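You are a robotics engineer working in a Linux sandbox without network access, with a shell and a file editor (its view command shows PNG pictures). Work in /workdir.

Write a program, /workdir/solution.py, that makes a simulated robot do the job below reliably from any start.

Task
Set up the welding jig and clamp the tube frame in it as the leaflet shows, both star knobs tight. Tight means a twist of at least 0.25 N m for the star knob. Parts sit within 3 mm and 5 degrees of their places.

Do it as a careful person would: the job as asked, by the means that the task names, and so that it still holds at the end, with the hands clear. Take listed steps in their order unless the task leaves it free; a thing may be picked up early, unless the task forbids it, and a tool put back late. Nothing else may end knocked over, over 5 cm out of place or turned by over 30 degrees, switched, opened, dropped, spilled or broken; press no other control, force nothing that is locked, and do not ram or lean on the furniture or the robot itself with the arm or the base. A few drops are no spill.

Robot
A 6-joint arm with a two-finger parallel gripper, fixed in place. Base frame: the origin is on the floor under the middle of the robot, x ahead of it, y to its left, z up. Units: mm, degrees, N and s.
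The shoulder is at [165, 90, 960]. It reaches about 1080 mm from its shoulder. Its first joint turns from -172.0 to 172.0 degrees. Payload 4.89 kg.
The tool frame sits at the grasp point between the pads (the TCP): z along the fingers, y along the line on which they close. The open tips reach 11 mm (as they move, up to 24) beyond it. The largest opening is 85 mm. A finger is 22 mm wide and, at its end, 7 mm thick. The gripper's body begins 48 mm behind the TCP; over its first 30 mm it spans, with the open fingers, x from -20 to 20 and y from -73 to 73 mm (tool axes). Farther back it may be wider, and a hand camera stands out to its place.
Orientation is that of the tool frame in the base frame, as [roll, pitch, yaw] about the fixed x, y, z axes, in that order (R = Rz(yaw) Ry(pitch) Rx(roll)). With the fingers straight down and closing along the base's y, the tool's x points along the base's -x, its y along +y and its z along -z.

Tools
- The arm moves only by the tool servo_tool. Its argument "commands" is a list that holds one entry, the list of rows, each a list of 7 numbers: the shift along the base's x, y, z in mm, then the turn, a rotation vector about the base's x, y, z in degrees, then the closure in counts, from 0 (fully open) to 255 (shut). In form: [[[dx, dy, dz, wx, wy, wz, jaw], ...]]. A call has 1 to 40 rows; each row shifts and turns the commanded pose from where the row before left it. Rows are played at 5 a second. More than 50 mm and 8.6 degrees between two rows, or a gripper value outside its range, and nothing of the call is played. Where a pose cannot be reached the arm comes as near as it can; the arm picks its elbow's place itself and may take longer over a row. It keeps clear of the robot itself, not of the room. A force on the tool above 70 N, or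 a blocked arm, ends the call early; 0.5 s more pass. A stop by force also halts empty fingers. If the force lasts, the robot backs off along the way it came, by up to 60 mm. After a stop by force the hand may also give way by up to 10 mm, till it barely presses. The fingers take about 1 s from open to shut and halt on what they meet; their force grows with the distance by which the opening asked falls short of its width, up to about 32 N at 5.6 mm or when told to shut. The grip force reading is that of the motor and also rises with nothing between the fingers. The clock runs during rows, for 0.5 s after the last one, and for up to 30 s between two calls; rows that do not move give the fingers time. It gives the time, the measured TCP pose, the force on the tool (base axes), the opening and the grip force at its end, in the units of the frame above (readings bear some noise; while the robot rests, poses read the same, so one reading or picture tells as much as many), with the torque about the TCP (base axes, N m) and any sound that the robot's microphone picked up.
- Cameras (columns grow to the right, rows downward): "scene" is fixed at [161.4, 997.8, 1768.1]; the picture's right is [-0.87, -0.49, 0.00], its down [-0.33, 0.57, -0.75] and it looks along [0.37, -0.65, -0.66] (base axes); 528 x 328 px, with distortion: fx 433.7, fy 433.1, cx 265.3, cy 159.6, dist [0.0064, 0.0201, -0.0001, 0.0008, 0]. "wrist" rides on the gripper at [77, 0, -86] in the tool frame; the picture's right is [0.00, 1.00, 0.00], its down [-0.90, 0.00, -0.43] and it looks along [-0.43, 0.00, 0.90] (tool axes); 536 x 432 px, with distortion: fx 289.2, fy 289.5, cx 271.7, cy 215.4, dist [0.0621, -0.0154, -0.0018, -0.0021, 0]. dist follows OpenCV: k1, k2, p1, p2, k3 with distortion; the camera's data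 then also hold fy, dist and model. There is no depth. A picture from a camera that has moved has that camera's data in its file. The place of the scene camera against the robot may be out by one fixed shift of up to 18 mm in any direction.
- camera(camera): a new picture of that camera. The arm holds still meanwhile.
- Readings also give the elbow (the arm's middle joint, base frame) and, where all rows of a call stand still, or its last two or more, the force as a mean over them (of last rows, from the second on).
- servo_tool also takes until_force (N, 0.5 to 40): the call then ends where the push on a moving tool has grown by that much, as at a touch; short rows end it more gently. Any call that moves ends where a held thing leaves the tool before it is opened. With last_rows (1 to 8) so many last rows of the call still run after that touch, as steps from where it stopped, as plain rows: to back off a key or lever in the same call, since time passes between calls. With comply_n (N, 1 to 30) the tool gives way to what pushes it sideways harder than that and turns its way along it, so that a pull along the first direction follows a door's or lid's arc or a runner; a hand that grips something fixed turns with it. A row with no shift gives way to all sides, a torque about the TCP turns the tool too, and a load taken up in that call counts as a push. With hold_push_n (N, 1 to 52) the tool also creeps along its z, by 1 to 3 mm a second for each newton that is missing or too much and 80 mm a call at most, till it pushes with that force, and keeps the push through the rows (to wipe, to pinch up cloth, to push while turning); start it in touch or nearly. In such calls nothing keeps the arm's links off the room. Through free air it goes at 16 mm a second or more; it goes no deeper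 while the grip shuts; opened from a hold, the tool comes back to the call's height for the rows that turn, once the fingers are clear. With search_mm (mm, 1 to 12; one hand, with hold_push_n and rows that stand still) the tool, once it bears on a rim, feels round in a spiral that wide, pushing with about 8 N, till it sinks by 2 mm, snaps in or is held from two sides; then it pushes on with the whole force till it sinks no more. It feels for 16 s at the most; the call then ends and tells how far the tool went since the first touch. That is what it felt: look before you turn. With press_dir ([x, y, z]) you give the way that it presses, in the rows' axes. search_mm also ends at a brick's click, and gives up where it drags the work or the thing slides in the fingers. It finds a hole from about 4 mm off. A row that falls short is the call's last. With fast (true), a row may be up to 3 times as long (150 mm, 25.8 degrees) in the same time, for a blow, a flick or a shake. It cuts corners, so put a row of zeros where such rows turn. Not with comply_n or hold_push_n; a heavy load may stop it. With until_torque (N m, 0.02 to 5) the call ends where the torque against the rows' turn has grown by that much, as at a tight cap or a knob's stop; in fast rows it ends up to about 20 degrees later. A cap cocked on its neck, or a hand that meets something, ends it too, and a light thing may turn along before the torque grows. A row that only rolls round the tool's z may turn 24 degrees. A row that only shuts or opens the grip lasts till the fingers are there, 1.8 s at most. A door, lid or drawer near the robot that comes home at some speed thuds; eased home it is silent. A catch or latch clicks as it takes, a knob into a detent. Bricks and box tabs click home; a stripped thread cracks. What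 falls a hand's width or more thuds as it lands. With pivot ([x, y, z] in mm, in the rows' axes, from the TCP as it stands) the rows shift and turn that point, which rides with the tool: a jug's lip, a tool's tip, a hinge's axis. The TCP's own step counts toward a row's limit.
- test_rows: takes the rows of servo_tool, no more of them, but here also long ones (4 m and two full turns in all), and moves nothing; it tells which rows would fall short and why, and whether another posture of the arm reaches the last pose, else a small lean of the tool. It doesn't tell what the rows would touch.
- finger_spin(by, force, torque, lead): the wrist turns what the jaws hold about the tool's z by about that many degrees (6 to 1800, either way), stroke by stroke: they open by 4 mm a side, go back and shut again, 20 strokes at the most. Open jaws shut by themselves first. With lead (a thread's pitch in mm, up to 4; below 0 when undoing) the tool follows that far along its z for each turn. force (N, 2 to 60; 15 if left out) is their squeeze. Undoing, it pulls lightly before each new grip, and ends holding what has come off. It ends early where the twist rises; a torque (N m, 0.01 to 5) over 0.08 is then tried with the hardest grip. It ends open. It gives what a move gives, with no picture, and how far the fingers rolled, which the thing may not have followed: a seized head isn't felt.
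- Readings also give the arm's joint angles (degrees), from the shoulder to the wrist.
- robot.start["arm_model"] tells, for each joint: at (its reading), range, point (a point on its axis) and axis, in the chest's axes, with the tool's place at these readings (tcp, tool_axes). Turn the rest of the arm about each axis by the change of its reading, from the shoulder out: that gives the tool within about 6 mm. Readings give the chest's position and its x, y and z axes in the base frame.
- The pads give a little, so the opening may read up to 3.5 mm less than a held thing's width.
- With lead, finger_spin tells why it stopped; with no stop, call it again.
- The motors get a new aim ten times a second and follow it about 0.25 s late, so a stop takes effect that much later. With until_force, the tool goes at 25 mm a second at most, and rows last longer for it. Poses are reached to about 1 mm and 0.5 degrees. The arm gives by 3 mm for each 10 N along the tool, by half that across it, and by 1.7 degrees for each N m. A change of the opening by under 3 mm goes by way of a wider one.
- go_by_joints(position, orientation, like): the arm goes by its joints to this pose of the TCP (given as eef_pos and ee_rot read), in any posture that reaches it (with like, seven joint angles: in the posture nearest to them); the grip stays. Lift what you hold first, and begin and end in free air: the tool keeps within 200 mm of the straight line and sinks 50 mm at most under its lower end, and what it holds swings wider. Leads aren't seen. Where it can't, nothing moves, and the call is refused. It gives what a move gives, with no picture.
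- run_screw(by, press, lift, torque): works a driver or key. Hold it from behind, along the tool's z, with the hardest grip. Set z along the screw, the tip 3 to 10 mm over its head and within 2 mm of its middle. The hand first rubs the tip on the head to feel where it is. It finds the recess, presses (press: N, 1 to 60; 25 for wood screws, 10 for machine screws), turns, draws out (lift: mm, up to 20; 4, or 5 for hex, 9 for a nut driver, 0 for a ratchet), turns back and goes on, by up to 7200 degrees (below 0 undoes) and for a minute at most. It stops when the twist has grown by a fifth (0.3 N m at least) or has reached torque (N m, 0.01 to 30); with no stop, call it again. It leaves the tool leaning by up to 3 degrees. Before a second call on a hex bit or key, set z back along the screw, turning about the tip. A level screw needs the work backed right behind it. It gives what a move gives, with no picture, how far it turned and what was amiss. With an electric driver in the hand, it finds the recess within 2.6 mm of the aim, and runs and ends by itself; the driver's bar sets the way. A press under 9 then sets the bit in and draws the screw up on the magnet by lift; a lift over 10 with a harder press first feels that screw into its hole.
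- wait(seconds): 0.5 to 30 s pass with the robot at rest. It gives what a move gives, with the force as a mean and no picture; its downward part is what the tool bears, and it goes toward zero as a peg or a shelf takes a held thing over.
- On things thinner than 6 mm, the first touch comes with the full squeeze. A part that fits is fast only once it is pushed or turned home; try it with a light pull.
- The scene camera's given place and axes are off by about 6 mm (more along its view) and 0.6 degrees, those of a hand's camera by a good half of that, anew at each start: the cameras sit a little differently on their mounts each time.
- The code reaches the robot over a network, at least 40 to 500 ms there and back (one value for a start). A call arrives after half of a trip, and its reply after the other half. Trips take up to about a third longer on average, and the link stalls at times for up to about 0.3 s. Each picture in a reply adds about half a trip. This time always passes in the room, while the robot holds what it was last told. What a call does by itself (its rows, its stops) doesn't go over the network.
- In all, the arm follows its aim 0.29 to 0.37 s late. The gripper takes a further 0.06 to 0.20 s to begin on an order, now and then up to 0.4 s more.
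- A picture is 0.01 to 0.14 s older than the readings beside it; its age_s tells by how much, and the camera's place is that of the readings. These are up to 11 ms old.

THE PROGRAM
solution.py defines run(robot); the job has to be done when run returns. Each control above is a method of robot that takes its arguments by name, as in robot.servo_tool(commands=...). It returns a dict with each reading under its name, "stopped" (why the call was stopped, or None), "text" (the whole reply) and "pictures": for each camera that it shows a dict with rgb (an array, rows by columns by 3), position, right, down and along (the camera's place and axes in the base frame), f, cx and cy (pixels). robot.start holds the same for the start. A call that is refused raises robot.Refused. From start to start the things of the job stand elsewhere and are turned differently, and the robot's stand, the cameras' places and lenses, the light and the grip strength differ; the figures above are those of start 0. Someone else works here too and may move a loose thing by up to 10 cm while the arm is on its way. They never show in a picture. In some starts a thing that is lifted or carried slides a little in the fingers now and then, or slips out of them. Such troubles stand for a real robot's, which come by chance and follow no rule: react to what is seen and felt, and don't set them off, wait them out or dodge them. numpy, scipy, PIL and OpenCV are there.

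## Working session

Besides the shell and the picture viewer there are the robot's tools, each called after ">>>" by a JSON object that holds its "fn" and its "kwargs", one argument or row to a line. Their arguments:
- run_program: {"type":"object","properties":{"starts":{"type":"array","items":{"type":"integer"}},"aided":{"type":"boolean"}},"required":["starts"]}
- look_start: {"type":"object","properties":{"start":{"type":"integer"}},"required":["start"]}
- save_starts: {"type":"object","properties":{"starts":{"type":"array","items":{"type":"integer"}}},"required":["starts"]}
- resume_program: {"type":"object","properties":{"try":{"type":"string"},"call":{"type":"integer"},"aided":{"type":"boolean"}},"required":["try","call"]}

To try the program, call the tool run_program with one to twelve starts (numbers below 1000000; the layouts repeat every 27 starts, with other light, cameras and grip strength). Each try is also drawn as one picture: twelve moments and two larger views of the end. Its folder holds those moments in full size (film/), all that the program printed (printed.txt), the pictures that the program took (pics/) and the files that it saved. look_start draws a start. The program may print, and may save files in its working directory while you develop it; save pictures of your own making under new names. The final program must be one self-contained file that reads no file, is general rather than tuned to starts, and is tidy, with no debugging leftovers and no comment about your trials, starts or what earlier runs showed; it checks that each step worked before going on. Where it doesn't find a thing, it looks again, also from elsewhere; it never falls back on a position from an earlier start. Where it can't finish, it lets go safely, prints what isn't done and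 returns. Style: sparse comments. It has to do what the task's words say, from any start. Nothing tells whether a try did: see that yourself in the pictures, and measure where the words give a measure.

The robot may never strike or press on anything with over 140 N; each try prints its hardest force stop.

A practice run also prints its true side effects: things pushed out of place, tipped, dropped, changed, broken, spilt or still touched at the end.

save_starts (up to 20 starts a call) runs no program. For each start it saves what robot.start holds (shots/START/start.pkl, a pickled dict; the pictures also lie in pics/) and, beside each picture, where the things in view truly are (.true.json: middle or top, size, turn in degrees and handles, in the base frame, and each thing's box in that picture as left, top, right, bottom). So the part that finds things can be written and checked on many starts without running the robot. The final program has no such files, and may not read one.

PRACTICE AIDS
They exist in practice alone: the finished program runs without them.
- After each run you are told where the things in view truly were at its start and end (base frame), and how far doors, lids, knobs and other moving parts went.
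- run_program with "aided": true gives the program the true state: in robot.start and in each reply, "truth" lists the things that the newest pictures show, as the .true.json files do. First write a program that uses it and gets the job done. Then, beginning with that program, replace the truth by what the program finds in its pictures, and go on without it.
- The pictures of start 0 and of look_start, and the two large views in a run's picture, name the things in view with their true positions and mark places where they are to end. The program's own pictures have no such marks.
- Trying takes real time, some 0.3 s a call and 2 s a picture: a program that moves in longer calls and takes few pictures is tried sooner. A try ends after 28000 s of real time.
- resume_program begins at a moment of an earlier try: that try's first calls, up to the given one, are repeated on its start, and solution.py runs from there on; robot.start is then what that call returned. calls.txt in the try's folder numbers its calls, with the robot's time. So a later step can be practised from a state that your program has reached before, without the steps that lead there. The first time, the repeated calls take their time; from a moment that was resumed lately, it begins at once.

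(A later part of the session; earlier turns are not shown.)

```bash
cd /workdir && cat src/m_arm.py src/e_bench.py src/f_match.py src/z_run.py
```

```text
class Arm:
    """Moves the tool, keeps track of its pose and takes pictures."""

    ROLL_LIMIT = 168.0

    def __init__(self, robot):
        self.robot = robot
        self.mount = np.zeros(6)
        self.bias = np.zeros(3)
        self.jaw = 0.0
        self.note(robot.start)
        self.aim = self.pose
        model = robot.start["arm_model"]
        base, shoulder, _, elbow, wrist1, wrist2, wrist3 = np.array(model["point"], float)
        side, along = np.array(model["axis"][1], float), np.array(model["tool_axes"][2], float)
        span = lambda v: np.linalg.norm(v - side * (v @ side))
        self.base = base + robot.start["chest position"]
        self.links = span(elbow - shoulder), span(wrist1 - elbow)
        self.side_offset = (wrist2 - base) @ side
        self.hand_length = (model["tcp"] - wrist2) @ along
        self.wrist_length = np.linalg.norm(wrist3 - wrist2 - along * ((wrist3 - wrist2) @ along))

    def note(self, reply):
        self.reply = reply
        self.pose = Pose(np.array(reply["eef_pos"], float) + self.bias,
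                         Rotation.from_euler("xyz", reply["ee_rot"], degrees=True).as_matrix())
        self.opening = float(reply["opening"])
        return reply

    def call(self, control, **arguments):
        try:
            return getattr(self.robot, control)(**arguments)
        except self.robot.Refused as refusal:
            raise Trouble(f"the robot refused a call: {refusal}") from refusal

    def wait(self, seconds):
        self.note(self.call("wait", seconds=seconds))

    def rebase(self, shift):
        """Makes the pose readings agree with the camera's."""
        self.bias = self.bias + shift
        self.pose, self.aim = self.pose.moved(shift), self.aim.moved(shift)

    def wrist(self, p, along):
        """For a tool at p pointing along: the fifth joint's axis, the wrist's place from the shoulder, the side axis."""
        centre = p - self.hand_length * along - self.base
        radius = max(np.hypot(*centre[:2]), self.side_offset + 1)
        side = level(heading(centre) - np.degrees(np.arcsin(self.side_offset / radius)) + 90)
        axis = unit(cross(along, side))
        return axis, centre - self.wrist_length * axis - self.side_offset * side, side

    def joints(self, pose):
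        """The middles of the two wrist joints that hang beside the hand at this pose."""
        _, wrist, side = self.wrist(pose.p, pose.R[:, 2])
        return self.base + wrist + np.outer((0, self.side_offset), side)

    def roll(self, pose):
        """The last joint's angle at this pose."""
        axis = self.wrist(pose.p, pose.R[:, 2])[0]
        return np.degrees(np.arctan2(axis @ pose.R[:, 1], -axis @ pose.R[:, 0]))

    def stretch(self, pose):
        """The share of its full length to which the arm is stretched at this pose."""
        return np.linalg.norm(self.wrist(pose.p, pose.R[:, 2])[1]) / sum(self.links)

    def reaches(self, pose, limit=0.99):
        _, wrist, side = self.wrist(pose.p, pose.R[:, 2])
        outward = cross(side, UP) @ wrist
        return (self.stretch(pose) < limit and outward > 220 and abs(side @ pose.R[:, 2]) < 0.85
                and abs(self.roll(pose)) < self.ROLL_LIMIT)

    def within_reach(self, pose):
        """This pose, drawn in or pushed out on its level where it is too far or too near for the arm."""
        outward = level(self.facing(pose.p))
        return next(filter(self.reaches, (pose.moved(far * outward) for far in sorted(range(-120, 121, 10), key=abs))), pose)

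    def path(self, start, goal, step=45.0, swing=8.0):
        """Poses from start to goal: straight in space, with the last joint turning evenly within its range."""
        rolls = self.roll(start), self.roll(goal)

        def at(t):
            p = start.p + t * (goal.p - start.p)
            along = unit((1 - t) * start.R[:, 2] + t * goal.R[:, 2])
            x = turn(along, rolls[0] + t * (rolls[1] - rolls[0])) @ -self.wrist(p, along)[0]
            return Pose(p, np.c_[x, cross(along, x), along])

        probes = [at(t) for t in np.linspace(0, 1, 9)]
        angle = 8 * max(np.linalg.norm(turn_between(a.R, b.R)) for a, b in zip(probes, probes[1:]))
        count = int(max(np.linalg.norm(goal.p - start.p) / step, angle / swing)) + 1
        return [at((i + 1) / count) for i in range(count)]

    def play(self, poses, rest=0, **options):
        """Runs through these poses; returns why the arm stopped early, or None."""
        poses = list(poses) + [poses[-1]] * rest
        for first in range(0, len(poses), 40):
            chunk = poses[first:first + 40]
            rows = [np.r_[b.p - a.p, turn_between(a.R, b.R), self.jaw].tolist()
                    for a, b in zip([self.aim] + chunk, chunk)]
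            reply = self.note(self.call("servo_tool", commands=[rows], **options))
            if not reply["stopped"] and not options and np.linalg.norm(self.pose.p - chunk[-1].p) > 3:
                self.wait(1.0)
            if reply["stopped"] or np.linalg.norm(self.pose.p - chunk[-1].p) > 6:
                self.aim = self.pose
                return reply["stopped"] or "fell short"
            half_turn = Rotation.from_rotvec(turn_between(chunk[-1].R, self.pose.R) / 2, degrees=True)
            self.aim = Pose((chunk[-1].p + self.pose.p) / 2, half_turn.as_matrix() @ chunk[-1].R)
        return None

    def route(self, goals, step=45.0):
        poses = [self.aim]
        for goal in goals:
            poses += self.path(poses[-1], goal, step)
        return poses[1:]

    def move(self, *goals, step=45.0, **options):
        return self.play(self.route(goals, step), **options)

    def go(self, *goals, step=45.0):
        """A move through free air, which has to arrive."""
        why = self.move(*goals, step=step)
        if why == "fell short":
            why = self.move(goals[-1], step=step)
        if why:
            raise (OutOfReach if why == "fell short" else Trouble)(f"the arm stopped on its way: {why}")

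    def settle(self, goal, within=0.3):
        """Corrects the small error that a move leaves."""
        for _ in range(4):
            error = goal.p - self.pose.p
            if np.hypot(*error[:2]) < within and abs(error[2]) < 2 and np.linalg.norm(turn_between(goal.R, self.pose.R)) < 0.3:
                break
            self.aim = self.pose
            self.move(goal, rest=1)
        self.aim = self.pose

    def set_opening(self, width):
        self.jaw = float(np.clip((85.2 - width) / 0.337, 0, 255))

    def fingers(self, width):
        """Opens or shuts the fingers with the arm at rest."""
        self.set_opening(width)
        self.note(self.call("servo_tool", commands=[[[0.0] * 6 + [self.jaw]] * 2]))

    def spin(self, degrees, **options):
        """Turns what the fingers hold along a thread; returns why that ended early, or None."""
        self.note(self.call("finger_spin", by=degrees, lead=float(np.sign(degrees)) * THREAD_PITCH, **options))
        self.aim = self.pose
        return self.reply["stopped"]

    def look(self):
        picture = self.call("camera", camera="wrist")["pictures"]["wrist"]
        return View(picture, self.mount, self.opening)

    def look_from(self, pose, go=None):
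        """A picture from this pose, or from as near to it as the arm can come."""
        with contextlib.suppress(OutOfReach):
            (go or self.go)(self.within_reach(pose))
        return self.look()

    def facing(self, point):
        return heading(np.asarray(point) - self.base)


def camera_pose(target, distance, yaw, pitch):
    """Tool pose that puts target a little above the picture's middle, seen at pitch degrees from straight down."""
    axes = tool_axes(yaw, pitch + 10 - CAMERA_LEAN)
    sight = level(yaw) * np.sin(np.radians(pitch)) - UP * np.cos(np.radians(pitch))
    return Pose(target - distance * sight - axes @ CAMERA_AT, axes)


class Bench:
    """What is known of the work place: the fixed things, the loose parts and the parts already mounted."""

    def __init__(self, jig, wood):
        self.jig, self.wood = jig, wood
        self.table = jig.p[2] - PLATE_HEIGHT
        self.top, self.plate = Thing(BENCH_TOP, jig), Thing(PLATE, jig)
        self.studs = [Thing(STUD, jig @ Pose(hole_at(name))) for name in STUDS]
        self.solids = [self.plate]
        self.rack = self.leaflet = None
        self.loose, self.mounted, self.unknown = [], [], []

    def markings(self, view):
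        """Masks of the pixels that look at the plate's holes and at its labels."""
        back = self.jig.inverse()
        eye, rays = back(view.pose.p), view.sight @ back.R.T
        x, y = (eye[i] - eye[2] * rays[..., i] / np.minimum(rays[..., 2], -1e-3) for i in (0, 1))
        off_row, off_column = np.abs(wrap(x, PITCH)), np.abs(wrap(y, PITCH))
        labels = (x < 14 - PLATE_HALF[0]) & (off_column < 7) | (y > PLATE_HALF[1] - 14) & (off_row < 7)
        return np.hypot(off_row, off_column) < HOLE_RADIUS + 3, labels

    def evidence(self, view):
        """For each colour, a map from -1 (surely not such a part) to 1, with 0 where the picture can't tell."""
        maps = colour_evidence(view, self.wood)
        colour = cv2.GaussianBlur(view.rgb, (0, 0), 0.8) + 4.0
        shade, warmth = np.log(colour.mean(2)), np.log(colour[..., 0] / colour[..., 2])
        plate = view.cover([self.plate])
        on_plate = cv2.dilate(plate, np.ones((3, 3))) > 0
        if on_plate.any():
            holes, labels = self.markings(view)
            parts = view.draw([block for thing in self.mounted if thing.kind.long for block in thing.blocks()])
            bare = (plate * view.clear > parts) & ~holes & (maps["steel"] > 0)
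            warmer = warmth - np.median(warmth[bare] if bare.any() else warmth)
            brighter = (stand_out(shade, bare) - 0.25) / 0.15
            steel = np.maximum.reduce([brighter * ~labels, (warmer - 0.035) / 0.02 * ~holes, -0.5 * ~holes])
            knob = np.maximum(np.minimum((warmer - 0.07) / 0.04, maps["knob"]), -0.5) * ~holes
            maps["rust"][on_plate] = -np.maximum.reduce([maps[name] for name in ("steel", "red", "brass", "blue")])[on_plate]
            maps["steel"][on_plate] = np.minimum(maps["steel"], steel)[on_plate]
            maps["knob"][on_plate] = np.maximum(maps["red"], knob)[on_plate]
            maps["brass"] += cv2.erode(plate, np.ones((5, 5)))
        rack = view.cover([self.rack]) if self.rack else np.zeros(0)
        if rack.any():
            edged = cv2.dilate(rack, np.ones((5, 5))) > 0
            maps["rust"][edged] = -1
            maps["steel"][edged] = np.minimum(maps["steel"], np.maximum((shade - np.median(shade[edged]) - 0.33) / 0.15, -0.5))[edged]
            maps["brass"] += 2 * cv2.erode(rack, np.ones((5, 5)))
        unclear = (view.cover([self.top]) == 0) | (view.sight[..., 2] > -0.5)
        for name in ("steel", "knob", "blue", "rust"):
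            maps[name][unclear] = 0
        unknown = view.draw([stud.blocks()[0] for stud in self.studs if view.frames(stud.cloud()).any()])
        unknown = cv2.dilate(unknown | view.cover([self.leaflet]), np.ones((7, 7))) | (1 - view.clear)
        return {name: np.clip(values, -1, 1) * (1 - unknown) for name, values in maps.items()}

    def floors(self, view, pixel, supports=()):
        """Heights on which a thing seen at this pixel may rest, the bench top first."""
        tops = [thing.top for thing in self.solids + list(supports) if thing.covers(view.on_level([pixel], thing.top + 10)[0], 15)]
        return [self.table] + [top for i, top in enumerate(tops) if all(abs(top - other) > 2 for other in tops[:i])]

    def bears(self, thing, floor):
        """Whether something can hold this thing up at that level."""
        if all(floor != level for level in [self.table] + [solid.top for solid in self.solids]):
            return True
        for solid in self.solids:
            if solid.covers(thing.centre, 0 if floor > self.table else -26):
                return floor == solid.top
        return floor == self.table and self.top.covers(thing.centre)

    def observe(self, views, focus=None, thorough=True):
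        """Brings the list of loose parts up to date with these pictures; returns the parts that are new."""
        finder = Finder(self, views, self.mounted)
        distance = lambda thing: min(np.linalg.norm(thing.centre - view.pose.p) for view in views)
        for thing in sorted(self.loose, key=distance):
            if distance(thing) > 360 and thing is not focus or finder.confirm(thing, 0.6 if thing is focus else 0.4):
                finder.explain(thing)
            else:
                self.loose.remove(thing)
        found = finder.find(KINDS, [kind for kind in KINDS for _ in range(self.lacks(kind) * thorough)])
        for thing in sorted(found, key=lambda thing: -thing.quality):
            if self.lacks(thing.kind) or thing.quality > 0.85 and distance(thing) < 360:
                self.loose.append(thing)
        return [thing for thing in found if thing in self.loose]

    def lacks(self, kind):
        """How many parts of this kind are not accounted for."""
        return max(len(PLACES[kind]) - sum(thing.kind is kind for thing in self.loose + self.mounted), 0)

    def on_jig(self, thing):
        return thing.bottom > self.table + 8 and self.plate.covers(thing.centre, 30)

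    def things(self):
        return self.solids + self.studs + [self.leaflet] + self.mounted + self.loose + self.unknown

    def find_leaflet(self, view):
        """Places the leaflet by its lower edge and sides, where bright paper meets the bench top."""
        steel = np.clip(colour_evidence(view, self.wood)["steel"], -1, 1)
        shade = view.rgb.mean(2)
        paper = np.where(shade > 0.9 * np.median(shade[(steel < 0) & (view.clear > 0)]), steel, np.minimum(steel, 0))
        paper = cv2.GaussianBlur(paper * view.clear, (0, 0), 1.0)
        slope = turn(Y, 31) @ UP
        foot = np.outer(np.linspace(-205, 205, 24), Y)
        inner = np.vstack([foot + 6 * slope] + [np.outer(np.linspace(10, 70, 6), slope) + s * 209 * Y for s in (-1, 1)])
        outer = np.vstack([foot - 6 * X] + [np.outer(np.linspace(10, 70, 6), slope) + s * 223 * Y for s in (-1, 1)])
        best, places = None, box(np.arange(140, 400, 4.0), np.arange(-240, 240, 6.0), (-PLATE_HEIGHT,))
        for yaw in np.arange(-35, 35.1, 1.5):
            score = sum(sign * view.sample(paper, view.project(self.jig(places[:, None] + points @ turn(UP, yaw).T))).mean(1)
                        for sign, points in ((0.5, inner), (-0.5, outer)))
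            if best is None or score.max() > best.quality:
                best = Thing(LEAFLET, self.jig @ Pose(places[np.argmax(score)], turn(UP, yaw)), score.max())
        return best


def match(thing, view, freedoms, ranges, contour, bonus=0.0):
    """Moves the thing to the best fit among these amounts of each freedom; returns the score of that fit.

    It stays near where it is unless another pose scores better by the bonus. A tube's top is lighter than what
    borders it, which tells its end from its neighbour's across the mitre.
    """
    steepest = 0.0 if thing.kind in TUBES else np.inf
    amounts = np.array([np.zeros(len(ranges))] + list(itertools.product(*ranges)))
    scores = edge_scores(view, thing, amounts @ freedoms, contour, steepest)
    fits = []
    for i in np.r_[0, np.argsort(-scores)[:5]]:
        trial = Thing(thing.kind, twisted(thing.pose, thing.centre, amounts[i] @ freedoms))
        align(trial, [view], freedoms, functools.partial(sharp_edges, steepest=steepest), (2.5, 2.0), 0.5, contour)
        trial.quality = edge_scores(view, trial, np.zeros((1, 6)), contour, steepest)[0]
        fits.append((trial.quality + bonus * (i == 0), trial))
    best = max(fits, key=lambda fit: fit[0])[1]
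    thing.pose, thing.quality = best.pose, best.quality
    return best.quality


def seat_in_fingers(held, view, slides):
    """The load's pose in the tool's frame, as this picture shows it. With slides, it may have moved between the pads."""
    x, y, z = view.tool.R.T
    freedoms = np.array([np.r_[x, 0, 0, 0], np.r_[z, 0, 0, 0], np.r_[0, 0, 0, y]])
    ranges = np.arange(-10, 10.1, 1.0), np.arange(-3, 20, 1.5), np.arange(-24, 25, 4.0)
    unmoved, moved = (Thing(held.kind, view.tool @ held.pose) for _ in range(2))
    contour = Thing.rims if held.kind is KNOB else Thing.contours
    score = match(unmoved, view, freedoms[:1], [np.arange(-1.5, 1.6, 0.5)], contour)
    slid = slides and match(moved, view, freedoms, ranges, contour) > max(score + 0.07, 0.7)
    return view.tool.inverse() @ (moved if slid else unmoved).pose


def lengthwise_offset(tube, view):
    """The shift along the tube that centres it between the two spots where its plain top ends; a shut mitre is only a seam."""
    steps, ends, scales = np.arange(-12, 8, 0.25), [], []
    out, y = np.meshgrid(steps, np.arange(-7, 7.1))
    for side in (-1, 1):
        x = side * (tube.kind.high[0] - tube.kind.high[1] + y + out)
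        pixels = view.project(tube.pose(np.dstack([x, y, np.full(y.shape, tube.kind.height)])))
        shade = np.log(view.sample(view.rgb, pixels).reshape(3, 5, -1, 3).mean((1, 3)) + 4)
        change = np.abs(shade[:, 8:] - shade[:, :-8]).mean(0)
        ends.append(side * steps[8 + np.argmax(change > 0.035 + 0.15 * change.max())])
        scales.append(np.linalg.norm(pixels[0, -1] - pixels[-1, 0]) * view.sees(pixels).all())
    return np.average(ends, weights=scales) if all(scales) and -5 < ends[1] - ends[0] < 0 else 0.0


def seat_on_jig(thing, view):
    """Fits a mounted part in the ways in which it can be off its place; returns the score of that fit."""
    along, across, rise, swing = np.r_[thing.pose.R[:, 0], 0, 0, 0], np.r_[thing.pose.R[:, 1], 0, 0, 0], *np.eye(6)[[2, 5]]
    if thing.kind in TUBES:
        freedoms, ranges = [along, across, swing], [np.arange(-20, 21, 2.0), np.arange(-5, 5.1, 1.0), np.arange(-4, 4.1, 1.0)]
    elif thing.kind is CLAMP:
        freedoms, ranges = [rise, swing], [np.arange(-2, 20, 1.0), np.arange(-30, 30.1, 1.0)]
    else:
        freedoms, ranges = [rise], [np.arange(-2, ENTRY[thing.kind], 0.7)]
    score = match(thing, view, np.array(freedoms), ranges, Thing.rims, 0.03)
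    if thing.kind in TUBES:
        thing.pose = thing.pose @ Pose(lengthwise_offset(thing, view) * X)
    return score


def run(robot):
    arm, job, faults = Arm(robot), None, []
    try:
        job = Job(arm, explore(arm))
        trouble = job.do()
        faults += [str(trouble)] if trouble else []
        job.stand_clear()
    except (Trouble, ValueError) as trouble:
        faults.append(str(trouble))
    left = [kind.name for kind, _ in job.open_places()] if job else [kind.name for kind in KINDS]
    if left:
        faults.append("still to be mounted: " + ", ".join(left))
    print("Not done: " + "; ".join(faults) if faults else "The frame is clamped in the jig and both knobs are tight.")
```

```bash
cd /workdir && cat src/d_find.py
```

```text
def chroma(rgb):
    smooth = cv2.GaussianBlur(rgb, (0, 0), 0.7) + 4.0
    return np.log(smooth[..., [0, 2]] / smooth[..., 1:2])


def wood_tone(view, guess=(0.24, -0.33), spread=0.2):
    """The bench top's chroma in this picture."""
    tones, tone = chroma(view.rgb)[view.clear > 0][::5], np.array(guess)
    for width in (spread, 0.08):
        near = np.abs(tones - tone).max(1) < width
        if near.sum() > 1500:
            tone = np.median(tones[near], 0)
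    return tone


def stand_out(values, plain):
    """The values less those of the plain pixels round about."""
    values = (values - np.median(values[plain] if plain.any() else values)).astype(np.float32)
    plain = cv2.erode(plain.astype(np.float32), np.ones((5, 5)))
    filled = cv2.blur(values * plain, (61, 61)) / (cv2.blur(plain, (61, 61)) + 1e-3)
    around = cv2.medianBlur(np.clip(np.where(plain > 0, values, filled) * 80 + 128.5, 0, 255).astype(np.uint8), 81)
    return values - (around - 128.0) / 80


def colour_evidence(view, wood):
    """For each colour, a map that is positive where the picture has that colour."""
    red, blue = np.moveaxis(chroma(view.rgb) - wood_tone(view, wood, 0.08), 2, 0)
    grey = (0.36 * blue - 0.24 * red) / 0.18
    gleam = np.minimum((-red - blue - 0.13) / 0.06, (0.14 - np.abs(red + 0.19)) / 0.03)
    maps = {"brass": np.maximum(np.minimum((-blue - 0.25) / 0.15, (0.5 - red) / 0.15), gleam),
            "red": (red - 0.45) / 0.25,
            "steel": np.minimum.reduce([(grey - 0.3) / 0.2, (1.65 - grey) / 0.2, -gleam]),
            "blue": (grey - 1.6) / 0.3}
    brown = (grey < 0.45) & (maps["brass"] < 0) & (maps["red"] < 0)
    shade = np.log(cv2.GaussianBlur(view.rgb[..., 1], (0, 0), 0.7) + 4.0)
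    rusty = stand_out(2.0 * (red + blue) - 0.8 * shade, brown & (view.clear > 0))
    maps["rust"] = np.where(brown | ((rusty > 1.0) & (grey < 0.9) & (red < 0.45)), (rusty - 0.25) / 0.15, -1)
    maps["brown"] = np.minimum(np.where(brown, 1.0, -1.0), (red + 0.06) / 0.04)
    maps["knob"] = np.maximum.reduce([maps["red"], maps["steel"], (rusty - 0.6) / 0.3])
    return {name: values.astype(np.float32) for name, values in maps.items()}


def twisted(pose, about, twist):
    """The pose shifted by twist[:3] and turned about a point by the rotation vector twist[3:] (degrees)."""
    spin = Rotation.from_rotvec(twist[3:], degrees=True).as_matrix()
    return Pose(about + spin @ (pose.p - about) + twist[:3], spin @ pose.R)


def align(thing, views, freedoms, measure, reaches, stiffness=0.05, contour=Thing.outline, swell=False):
    """Moves the thing along these twists till its outline lies on the edges that measure() finds.

    With swell, the edges may all lie a little outside or inside the outline, as those of colour patches do.
    """
    freedoms, total = np.array(freedoms, float), np.zeros(len(freedoms) + 1)
    springs = np.r_[np.full(len(freedoms), stiffness), 4.0]
    for reach in reaches:
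        slopes, offsets, weights = [], [], []
        for view in views:
            points, pixels, normals = contour(thing, view)
            offset, weight = measure(view, points, pixels, normals, reach)
            moves = freedoms[:, None, :3] + np.cross(np.radians(freedoms[:, None, 3:]), points - thing.centre)
            slopes.append(np.sum((view.project(points + 0.1 * moves) - pixels) * normals, 2).T * 10)
            offsets.append(offset)
            weights.append(weight)
        slopes, offsets, weights = np.vstack(slopes), np.concatenate(offsets), np.concatenate(weights)
        slopes, step = np.c_[slopes, np.full(len(slopes), float(swell))], np.zeros(len(total))
        for scale in (reach, reach / 2, reach / 4, reach / 4):
            trust = weights / (1 + ((offsets - slopes @ step) / scale) ** 2)
            step = np.linalg.solve(slopes.T * trust @ slopes + np.diag(springs), slopes.T * trust @ offsets - springs * total)
        total[:-1] += step[:-1]
        thing.pose = twisted(thing.pose, thing.centre, step[:-1] @ freedoms)


def sharp_edges(view, points, pixels, normals, reach, steepest=np.inf):
    offset, strength = view.edges(pixels, normals, reach, steepest=steepest)
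    return offset, np.clip(strength / (0.1 * view.sample(view.rgb, pixels).mean(1) + 2) - 0.3, 0, 1)


def edge_scores(view, thing, twists, contour, steepest=np.inf):
    """For each twist of the thing, how much of its contour then lies on edges of the picture (0 to 1)."""
    points, _, normals = contour(thing, view)
    spins = Rotation.from_rotvec(twists[:, 3:], degrees=True).as_matrix()
    pixels = view.project((points - thing.centre) @ spins.transpose(0, 2, 1) + (thing.centre + twists[:, None, :3]))
    across = sum(view.sample(slope, pixels) * normals[:, i, None] for i, slope in enumerate(view.slopes))
    seen = view.sees(pixels)
    return np.sum(np.tanh(np.linalg.norm(np.minimum(across, steepest), axis=2)) * seen, 1) / (seen.sum(1) + 10)


def resting_freedoms(thing):
    """The ways in which a thing that rests on a level surface can move and look different."""
    round_from_above = not thing.kind.period and abs(thing.pose.R[2, 2]) > 0.98
    return np.eye(6)[[0, 1] if round_from_above else [0, 1, 5]]


class Finder:
    """Explains the coloured patches in a set of pictures by known shapes."""

    def __init__(self, bench, views, known=()):
        self.bench, self.views = bench, views
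        self.maps = {view: bench.evidence(view) for view in views}
        self.known = bench.solids + bench.studs
        for thing in known:
            self.explain(thing)

    def explain(self, thing):
        """Blanks the evidence that a known thing accounts for. Other parts may lie on a long one."""
        self.known.append(thing)
        others = {"brass", "red", "steel"} - {thing.kind.colour} if thing.kind.long else ()
        for view in self.showing(thing):
            maps, covered = self.maps[view], cv2.dilate(view.draw(thing.blocks()), np.ones((5, 5))) > 0
            for colour, values in maps.items():
                if colour not in others:
                    values[covered] = 0
            maps["knob"][covered] = np.maximum(maps["red"][covered], 0)

    def showing(self, thing):
        return [view for view in self.views if view.frames(thing.pose(thing.kind.cloud[::23])).any()]

    def visible(self, view, points):
        """Which of the points no known thing hides."""
        eye, middle = view.pose.p, points.mean(0)
        aside = np.linalg.norm(np.cross([thing.centre - eye for thing in self.known], unit(middle - eye)), axis=1)
        spread, hidden = np.linalg.norm(points - middle, axis=1).max(), np.zeros(len(points), bool)
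        for thing, far in zip(self.known, aside):
            if far < thing.kind.radius + spread:
                hidden |= thing.hides(eye, points)
        return ~hidden

    def edges(self, view, points, pixels, normals, reach):
        offset, strength = view.edges(pixels, normals, reach)
        weight = np.clip(strength / (0.03 * view.sample(view.rgb, pixels).mean(1) + 1.5) - 0.5, 0, 1)
        return offset, weight * self.visible(view, points)

    def crispness(self, thing):
        """The share of the thing's visible contours that lies on edges of the pictures."""
        hits = count = 0.0
        for view in self.showing(thing):
            points, pixels, normals = thing.contours(view)
            offset, weight = self.edges(view, points, pixels, normals, 3.0)
            hits += weight @ np.exp(-0.5 * (offset / 1.2) ** 2)
            count += np.sum(self.visible(view, points) & view.sees(pixels - 4 * normals) & view.sees(pixels + 4 * normals))
        return hits / (count + 10)

    def transitions(self, colour):
        def measure(view, points, pixels, normals, reach):
            steps = np.arange(-reach - 2.0, reach + 2.01, 0.5)
            values = view.sample(self.maps[view][colour], pixels[:, None] + normals[:, None] * steps[None, :, None])
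            drop = -ndimage.gaussian_filter1d(values, 2.0, axis=1, order=1)
            best = 4 + np.argmax((drop * np.exp(-0.3 * (steps / reach) ** 2))[:, 4:-4], 1)
            rows = np.arange(len(pixels))
            inner, outer = values[rows, best - 4], values[rows, best + 4]
            window = np.maximum(drop[rows[:, None], best[:, None] + np.arange(-3, 4)], 1e-6) ** 2
            offset = steps[best] + 0.5 * (window @ np.arange(-3, 4)) / window.sum(1)
            return offset, np.clip(np.minimum(inner, -outer) * 2, 0, 1) * self.visible(view, points)
        return measure

    def judge(self, thing):
        """How well the outline fits (0 to 1), how much of it the best view shows, and the area it explains."""
        good = counted = shown = gain = 0.0
        for view in self.showing(thing):
            values = self.maps[view][thing.kind.colour]
            points, pixels, normals = thing.outline(view)
            size = np.sort(thing.kind.high - thing.kind.low)[1] * view.focal[0] / np.linalg.norm(thing.centre - view.pose.p)
            margin = np.clip(size / 9, 2.0, 4.0)
            inner, outer = view.sample(values, pixels - 0.9 * margin * normals), view.sample(values, pixels + 1.2 * margin * normals)
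            known = (np.abs(inner) > 0.01) & (np.abs(outer) > 0.01) & self.visible(view, points)
            crisp = sharp_edges(view, points, pixels, normals, 2.0)[1] > 0.2 if thing.kind is BARREL else True
            good += np.sum(known & (inner > 0) & (outer < 0) & crisp)
            counted += known.sum()
            shown = max(shown, known.mean())
            core = thing.pose(thing.kind.core)
            gain += np.mean(view.sample(values, view.project(core)) * self.visible(view, core)) * view.draw(thing.blocks()).sum()
        return good / max(counted, 1) * (0.7 if thing.kind is KNOB and not self.cap_agrees(thing) else 1), shown, gain

    def cap_agrees(self, knob):
        """Whether the knob's red cap shows just where this pose has it facing a camera."""
        votes = 0.0
        for view in self.showing(knob):
            facing = unit(view.pose.p - knob.centre) @ knob.pose.R[:, 2]
            end = knob.pose([[0, 0, KNOB.height * (facing > 0)]])
            votes += facing * view.sample(self.maps[view]["red"], view.project(end))[0] * (abs(facing) > 0.35)
        return votes >= 0

    def guess(self, view, pixel, kind, rest, floor, sunk):
        """The pose of this kind, in this rest on this level, that best covers the patch round the pixel."""
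        points = kind.core @ rest.T
        lift = floor - sunk - (kind.corners @ rest[2]).min()
        span = kind.high - kind.low
        long_side = np.argmax(span) if kind.period else 2
        along = np.linspace(-0.45, 0.45, int(span[long_side] / 7) + 2)
        spine = (kind.middle + np.outer(along, span * np.eye(3)[long_side])) @ rest.T
        period = kind.period if rest[2, 2] > 0.98 else 360.0 if kind.period or rest[2, 2] > -0.98 else 0.0
        yaws = np.arange(0, max(period, 1), 4.0 if span.max() > 100 else 15.0)
        spins = Rotation.from_rotvec(np.outer(yaws, UP), degrees=True).as_matrix()
        hits = view.on_level(np.tile(pixel, (len(spine), 1)), lift + spine[:, 2])
        origins = hits[None] - np.einsum("yij,sj->ysi", spins, spine)
        above = points[:, 2] + lift >= floor
        clouds = (origins[:, :, None] + np.einsum("yij,pj->ypi", spins, points)[:, None]).reshape(-1, len(points), 3)
        cover = lambda v, which: v.sample(self.maps[v][kind.colour], v.project(clouds[which])) * above
        leaders = np.argsort(-cover(view, slice(None)).sum(1))[:120]
        votes = np.hstack([cover(v, leaders) for v in self.views if v is view or v.frames(clouds[leaders[0]]).any()])
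        best = np.argmax(votes.sum(1))
        yaw, place = np.unravel_index(leaders[best], origins.shape[:2])
        return Thing(kind, Pose(origins[yaw, place], spins[yaw] @ rest), votes[best].sum() / (np.abs(votes[best]).sum() + 1))

    def fit(self, thing, reaches=(10, 6, 4, 2.5)):
        """Fits the thing to the colour patches; returns how much it is worth as an explanation of them."""
        views = self.showing(thing)
        if views:
            freedoms = np.eye(6) if thing.askew and len(views) > 1 else resting_freedoms(thing)
            align(thing, views, freedoms, self.transitions(thing.kind.colour), reaches, swell=True)
        thing.quality, shown, gain = self.judge(thing)
        sound = thing.quality > 0.6 and shown > 0.4 and thing.bottom > self.bench.table - 3
        return gain * thing.quality ** 2 if sound else 0.0

    def snap(self, thing, reaches=(4, 3, 2)):
        """A copy of the thing that is fitted to the edges; its quality tells how well."""
        trial, views = Thing(thing.kind, thing.pose, askew=thing.askew), self.showing(thing)
        if views:
            freedoms = np.eye(6) if thing.askew and len(views) > 1 else resting_freedoms(thing)
            align(trial, views, freedoms, self.edges, reaches, 0.2, Thing.contours)
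            trial.quality = self.crispness(trial)
        return trial

    def seek(self, thing):
        """The resting pose near this one in which the thing's contours best follow the edges."""
        twists = np.pad(box(*[np.arange(-7.5, 8, 1.5)] * 2, (0,)), ((0, 0), (0, 3)))
        lying = abs(thing.pose.R[2, 2]) < 0.9 and thing.kind.height < 30
        yaws = (0,) if thing.kind.long else range(0, 360, 20) if lying else range(0, 60, 15) if thing.kind is KNOB else (0,)
        options = []
        for yaw in yaws:
            turned = Thing(thing.kind, twisted(thing.pose, thing.centre, yaw * np.eye(6)[5]))
            scores = sum((edge_scores(view, turned, twists, Thing.contours) for view in self.showing(thing)), np.zeros(len(twists)))
            options.append((scores.max(), turned.pose.moved(twists[np.argmax(scores), :3])))
        return self.snap(Thing(thing.kind, max(options, key=lambda option: option[0])[1]))

    def guesses(self, view, pixel, kind, thorough):
        """Poses in which this kind may be resting at the pixel."""
        floors = self.bench.floors(view, pixel, [thing for thing in self.known if thorough and thing.kind.colour and thing.kind.long])
        rests = kind.rests if thorough else kind.rests[:2 if kind in (STOP, LOCATOR) else 1]
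        ways = list(itertools.product(rests, floors, [0.0]))
        if kind in (STOP, LOCATOR):
            ways += [(kind.rests[0], floor, SHANK) for floor in self.bench.floors(view, pixel)[1:]]
        for rest, floor, sunk in ways:
            thing = self.guess(view, pixel, kind, rest, floor, sunk)
            if thing.quality > 0.15 and self.bench.bears(thing, floor):
                if kind.period == 360 or abs(rest[2, 2]) < 0.5 and kind in ONE_WAY_UP:
                    yield Thing(kind, twisted(thing.pose, thing.centre, 180.0 * np.eye(6)[5]))
                yield thing

    def identify(self, view, pixel, radius, kinds, lost):
        """The thing that best explains the patch of this radius (mm) round the pixel, or None."""
        guesses = []
        for kind in kinds:
            sides = np.sort(kind.high - kind.low)
            if 0.22 * sides[0] < radius < 1.2 * sides[1] and view.sample(self.maps[view][kind.colour], [pixel])[0] > 0:
                guesses += self.guesses(view, pixel, kind, kind in lost)
        fits = [Thing(guess.kind, guess.pose) for guess in guesses]
        worths = [self.fit(thing) * (1.0 if thing.upright or thing.kind.long else 0.85) for thing in fits]
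        best = fits[np.argmax(worths)] if max(worths, default=0) > 0 else None
        if best and best.quality > 0.9 and best.bottom < self.bench.table + 2 and best.kind is not BARREL:
            return best
        options = [self.seek(guess) for guess in guesses if guess.kind in lost]
        options += [self.snap(thing) for thing in fits if thing.kind in lost or thing is best]
        for thing in sorted((thing for thing in fits if thing.kind in lost), key=lambda thing: -self.judge(thing)[2])[:4]:
            trial = Thing(thing.kind, thing.pose, askew=True)
            self.fit(trial, (14, 10, 10, 6, 4, 2.5))
            options.append(self.snap(trial, (6, 6, 4, 3, 2)))
        for thing in sorted((thing for thing in options if thing.kind in lost), key=lambda thing: -thing.quality)[:3]:
            options.append(self.snap(Thing(thing.kind, thing.pose, askew=True), (6, 6, 4, 3, 2)))
        ranked = [(self.merit(thing), thing) for thing in options if thing.quality > 0.45]
        merit, thing = max(ranked, key=lambda option: option[0], default=(0, None))
        return thing if merit > 0 else best if best and best.quality > 0.85 else None

    def merit(self, thing):
        """How much a thing that was fitted to the edges is worth as an explanation of the pictures."""
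        agreement, shown, gain = self.judge(thing)
        sound = agreement > 0.3 and (shown > 0.25 or thing.quality > 0.66) and thing.bottom > self.bench.table - 3
        if sound and (thing.askew or thing.kind.long or not thing.upright):
            gap = min(other.gap(thing.cloud()) for other in self.known)
            sound = gap > -6 and (gap < 6 or thing.bottom < self.bench.table + 3)
        return np.sqrt(max(gain, 0) * agreement) * (thing.quality - 0.06 * thing.askew) ** 3 * sound

    def patches(self, colours):
        """(radius in mm, view, pixel, colour) of the middles of all patches, the well seen ones first."""
        found = []
        for view, colour in itertools.product(self.views, colours):
            mask = cv2.morphologyEx((self.maps[view][colour] > 0).astype(np.uint8), cv2.MORPH_CLOSE, np.ones((3, 3)))
            depth = cv2.distanceTransform(np.pad(mask, 1), cv2.DIST_L2, 5)[1:-1, 1:-1]
            peaks = np.argwhere((depth == ndimage.maximum_filter(depth, 15)) & (depth > 2.4))
            taken = []
            for row, column in peaks:
                if all(np.hypot(row - r, column - c) > 12 for r, c in taken):
                    taken.append((row, column))
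                    pixel = np.array([column, row], float)
                    distance = np.linalg.norm(view.on_level([pixel], self.bench.table + 15)[0] - view.pose.p)
                    found.append((depth[row, column] * distance / view.focal[0], distance, view, pixel, colour))
        return sorted(found, key=lambda patch: -patch[0] / patch[1])

    def ring_score(self, view, centres):
        """How clearly each centre is a dark bore in a lighter brown ring."""
        shade = np.log(view.rgb.mean(2) + 4.0)
        around = view.project(centres[:, None] + ring(9.0, 0, 12))
        inside = view.sample(shade, view.project(centres[:, None] + ring(3.5, 0, 6))).mean(1)
        brown = np.mean(view.sample(self.maps[view]["brown"], around) > 0, 1) > 0.7
        seen = np.all(view.sees(around), 1)
        return np.where(brown & seen, view.sample(shade, around).min(1) - inside, 0)

    def standing_barrels(self, patches):
        """Barrels on end differ little from the wood, so they are known by their bore."""
        barrels = []
        for _, _, view, pixel, colour in patches:
            for floor in self.bench.floors(view, pixel) if colour == "rust" else ():
                centres = view.on_level([pixel], floor + 22) + box(*[np.arange(-12, 12.1, 1.5)] * 2, (0,))
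                score = self.ring_score(view, centres)
                barrel = Thing(BARREL, Pose(centres[np.argmax(score)] - 22 * UP), 1.0)
                if score.max() > 0.3 and self.bench.bears(barrel, floor):
                    top = barrel.pose(22 * UP) + box(*[np.arange(-3, 3.1, 1.5)] * 2, (0,))
                    scores = {v: self.ring_score(v, top).max() for v in self.showing(barrel)}
                    views = [v for v in scores if scores[v] > 0.3]
                    rim = barrel.pose(ring(10, 22))
                    doubts = [v for v in scores if v not in views and v.sees(v.project(rim)).all() and self.visible(v, rim).all()]
                    if max(scores.values(), default=0) > 0.6 and len(doubts) <= len(views):
                        align(barrel, views, resting_freedoms(barrel), sharp_edges, (3, 2), contour=Thing.rims)
                        barrels.append(barrel)
                        self.explain(barrel)
        return barrels

    def confirm(self, thing, least):
        """Refits a thing that was seen before; False if the pictures show that it is no longer there."""
        if thing.kind is BARREL and thing.upright:
            top = thing.pose(22 * UP) + box(*[np.arange(-4, 4.1, 1.0)] * 2, (0,))
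            views = [v for v in self.views if self.visible(v, thing.pose(ring(14, 22))).all()
                     and np.all(v.sample(self.maps[v]["brown"], v.project(thing.pose(ring(14, 22)))) != 0)]
            good = [v for v in views if self.ring_score(v, top).max() > 0.25]
            if good:
                thing.pose = Pose(top[np.argmax(self.ring_score(good[-1], top))] - 22 * UP)
                align(thing, good, resting_freedoms(thing), sharp_edges, (3, 2), contour=Thing.rims)
            return bool(good) or not views
        trial = Thing(thing.kind, thing.pose, askew=thing.askew)
        if self.judge(trial)[1] < 0.5:
            return True
        fitted = self.fit(trial, (5, 3, 2)) > 0
        if trial.quality < 0.9:
            snapped = self.snap(thing)
            if snapped.quality > least - 0.12 and self.judge(snapped)[2] > 0:
                thing.pose = snapped.pose if snapped.quality > 0.5 else thing.pose
                return True
        if fitted and self.judge(trial)[1] > 0.8:
            thing.pose = trial.pose
        return trial.quality > least

    def find(self, kinds, lost=()):
        """Things of these kinds that the pictures show. Lost ones may have come to rest in any way."""
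        patches, lost = self.patches({kind.colour for kind in kinds} - {"knob"}), list(lost)
        things = self.standing_barrels(patches) if BARREL in kinds else []
        for radius, _, view, pixel, colour in sorted(patches, key=lambda patch: patch[4] == "rust"):
            if view.sample(self.maps[view][colour], [pixel])[0] > 0 and (BARREL in lost or colour != "rust"):
                thing = self.identify(view, pixel, radius, [k for k in kinds if k.colour == colour or k is KNOB], lost)
                if thing:
                    things.append(thing)
                    self.explain(thing)
                    if thing.kind in lost and thing.quality > 0.7:
                        lost.remove(thing.kind)
        return things
```

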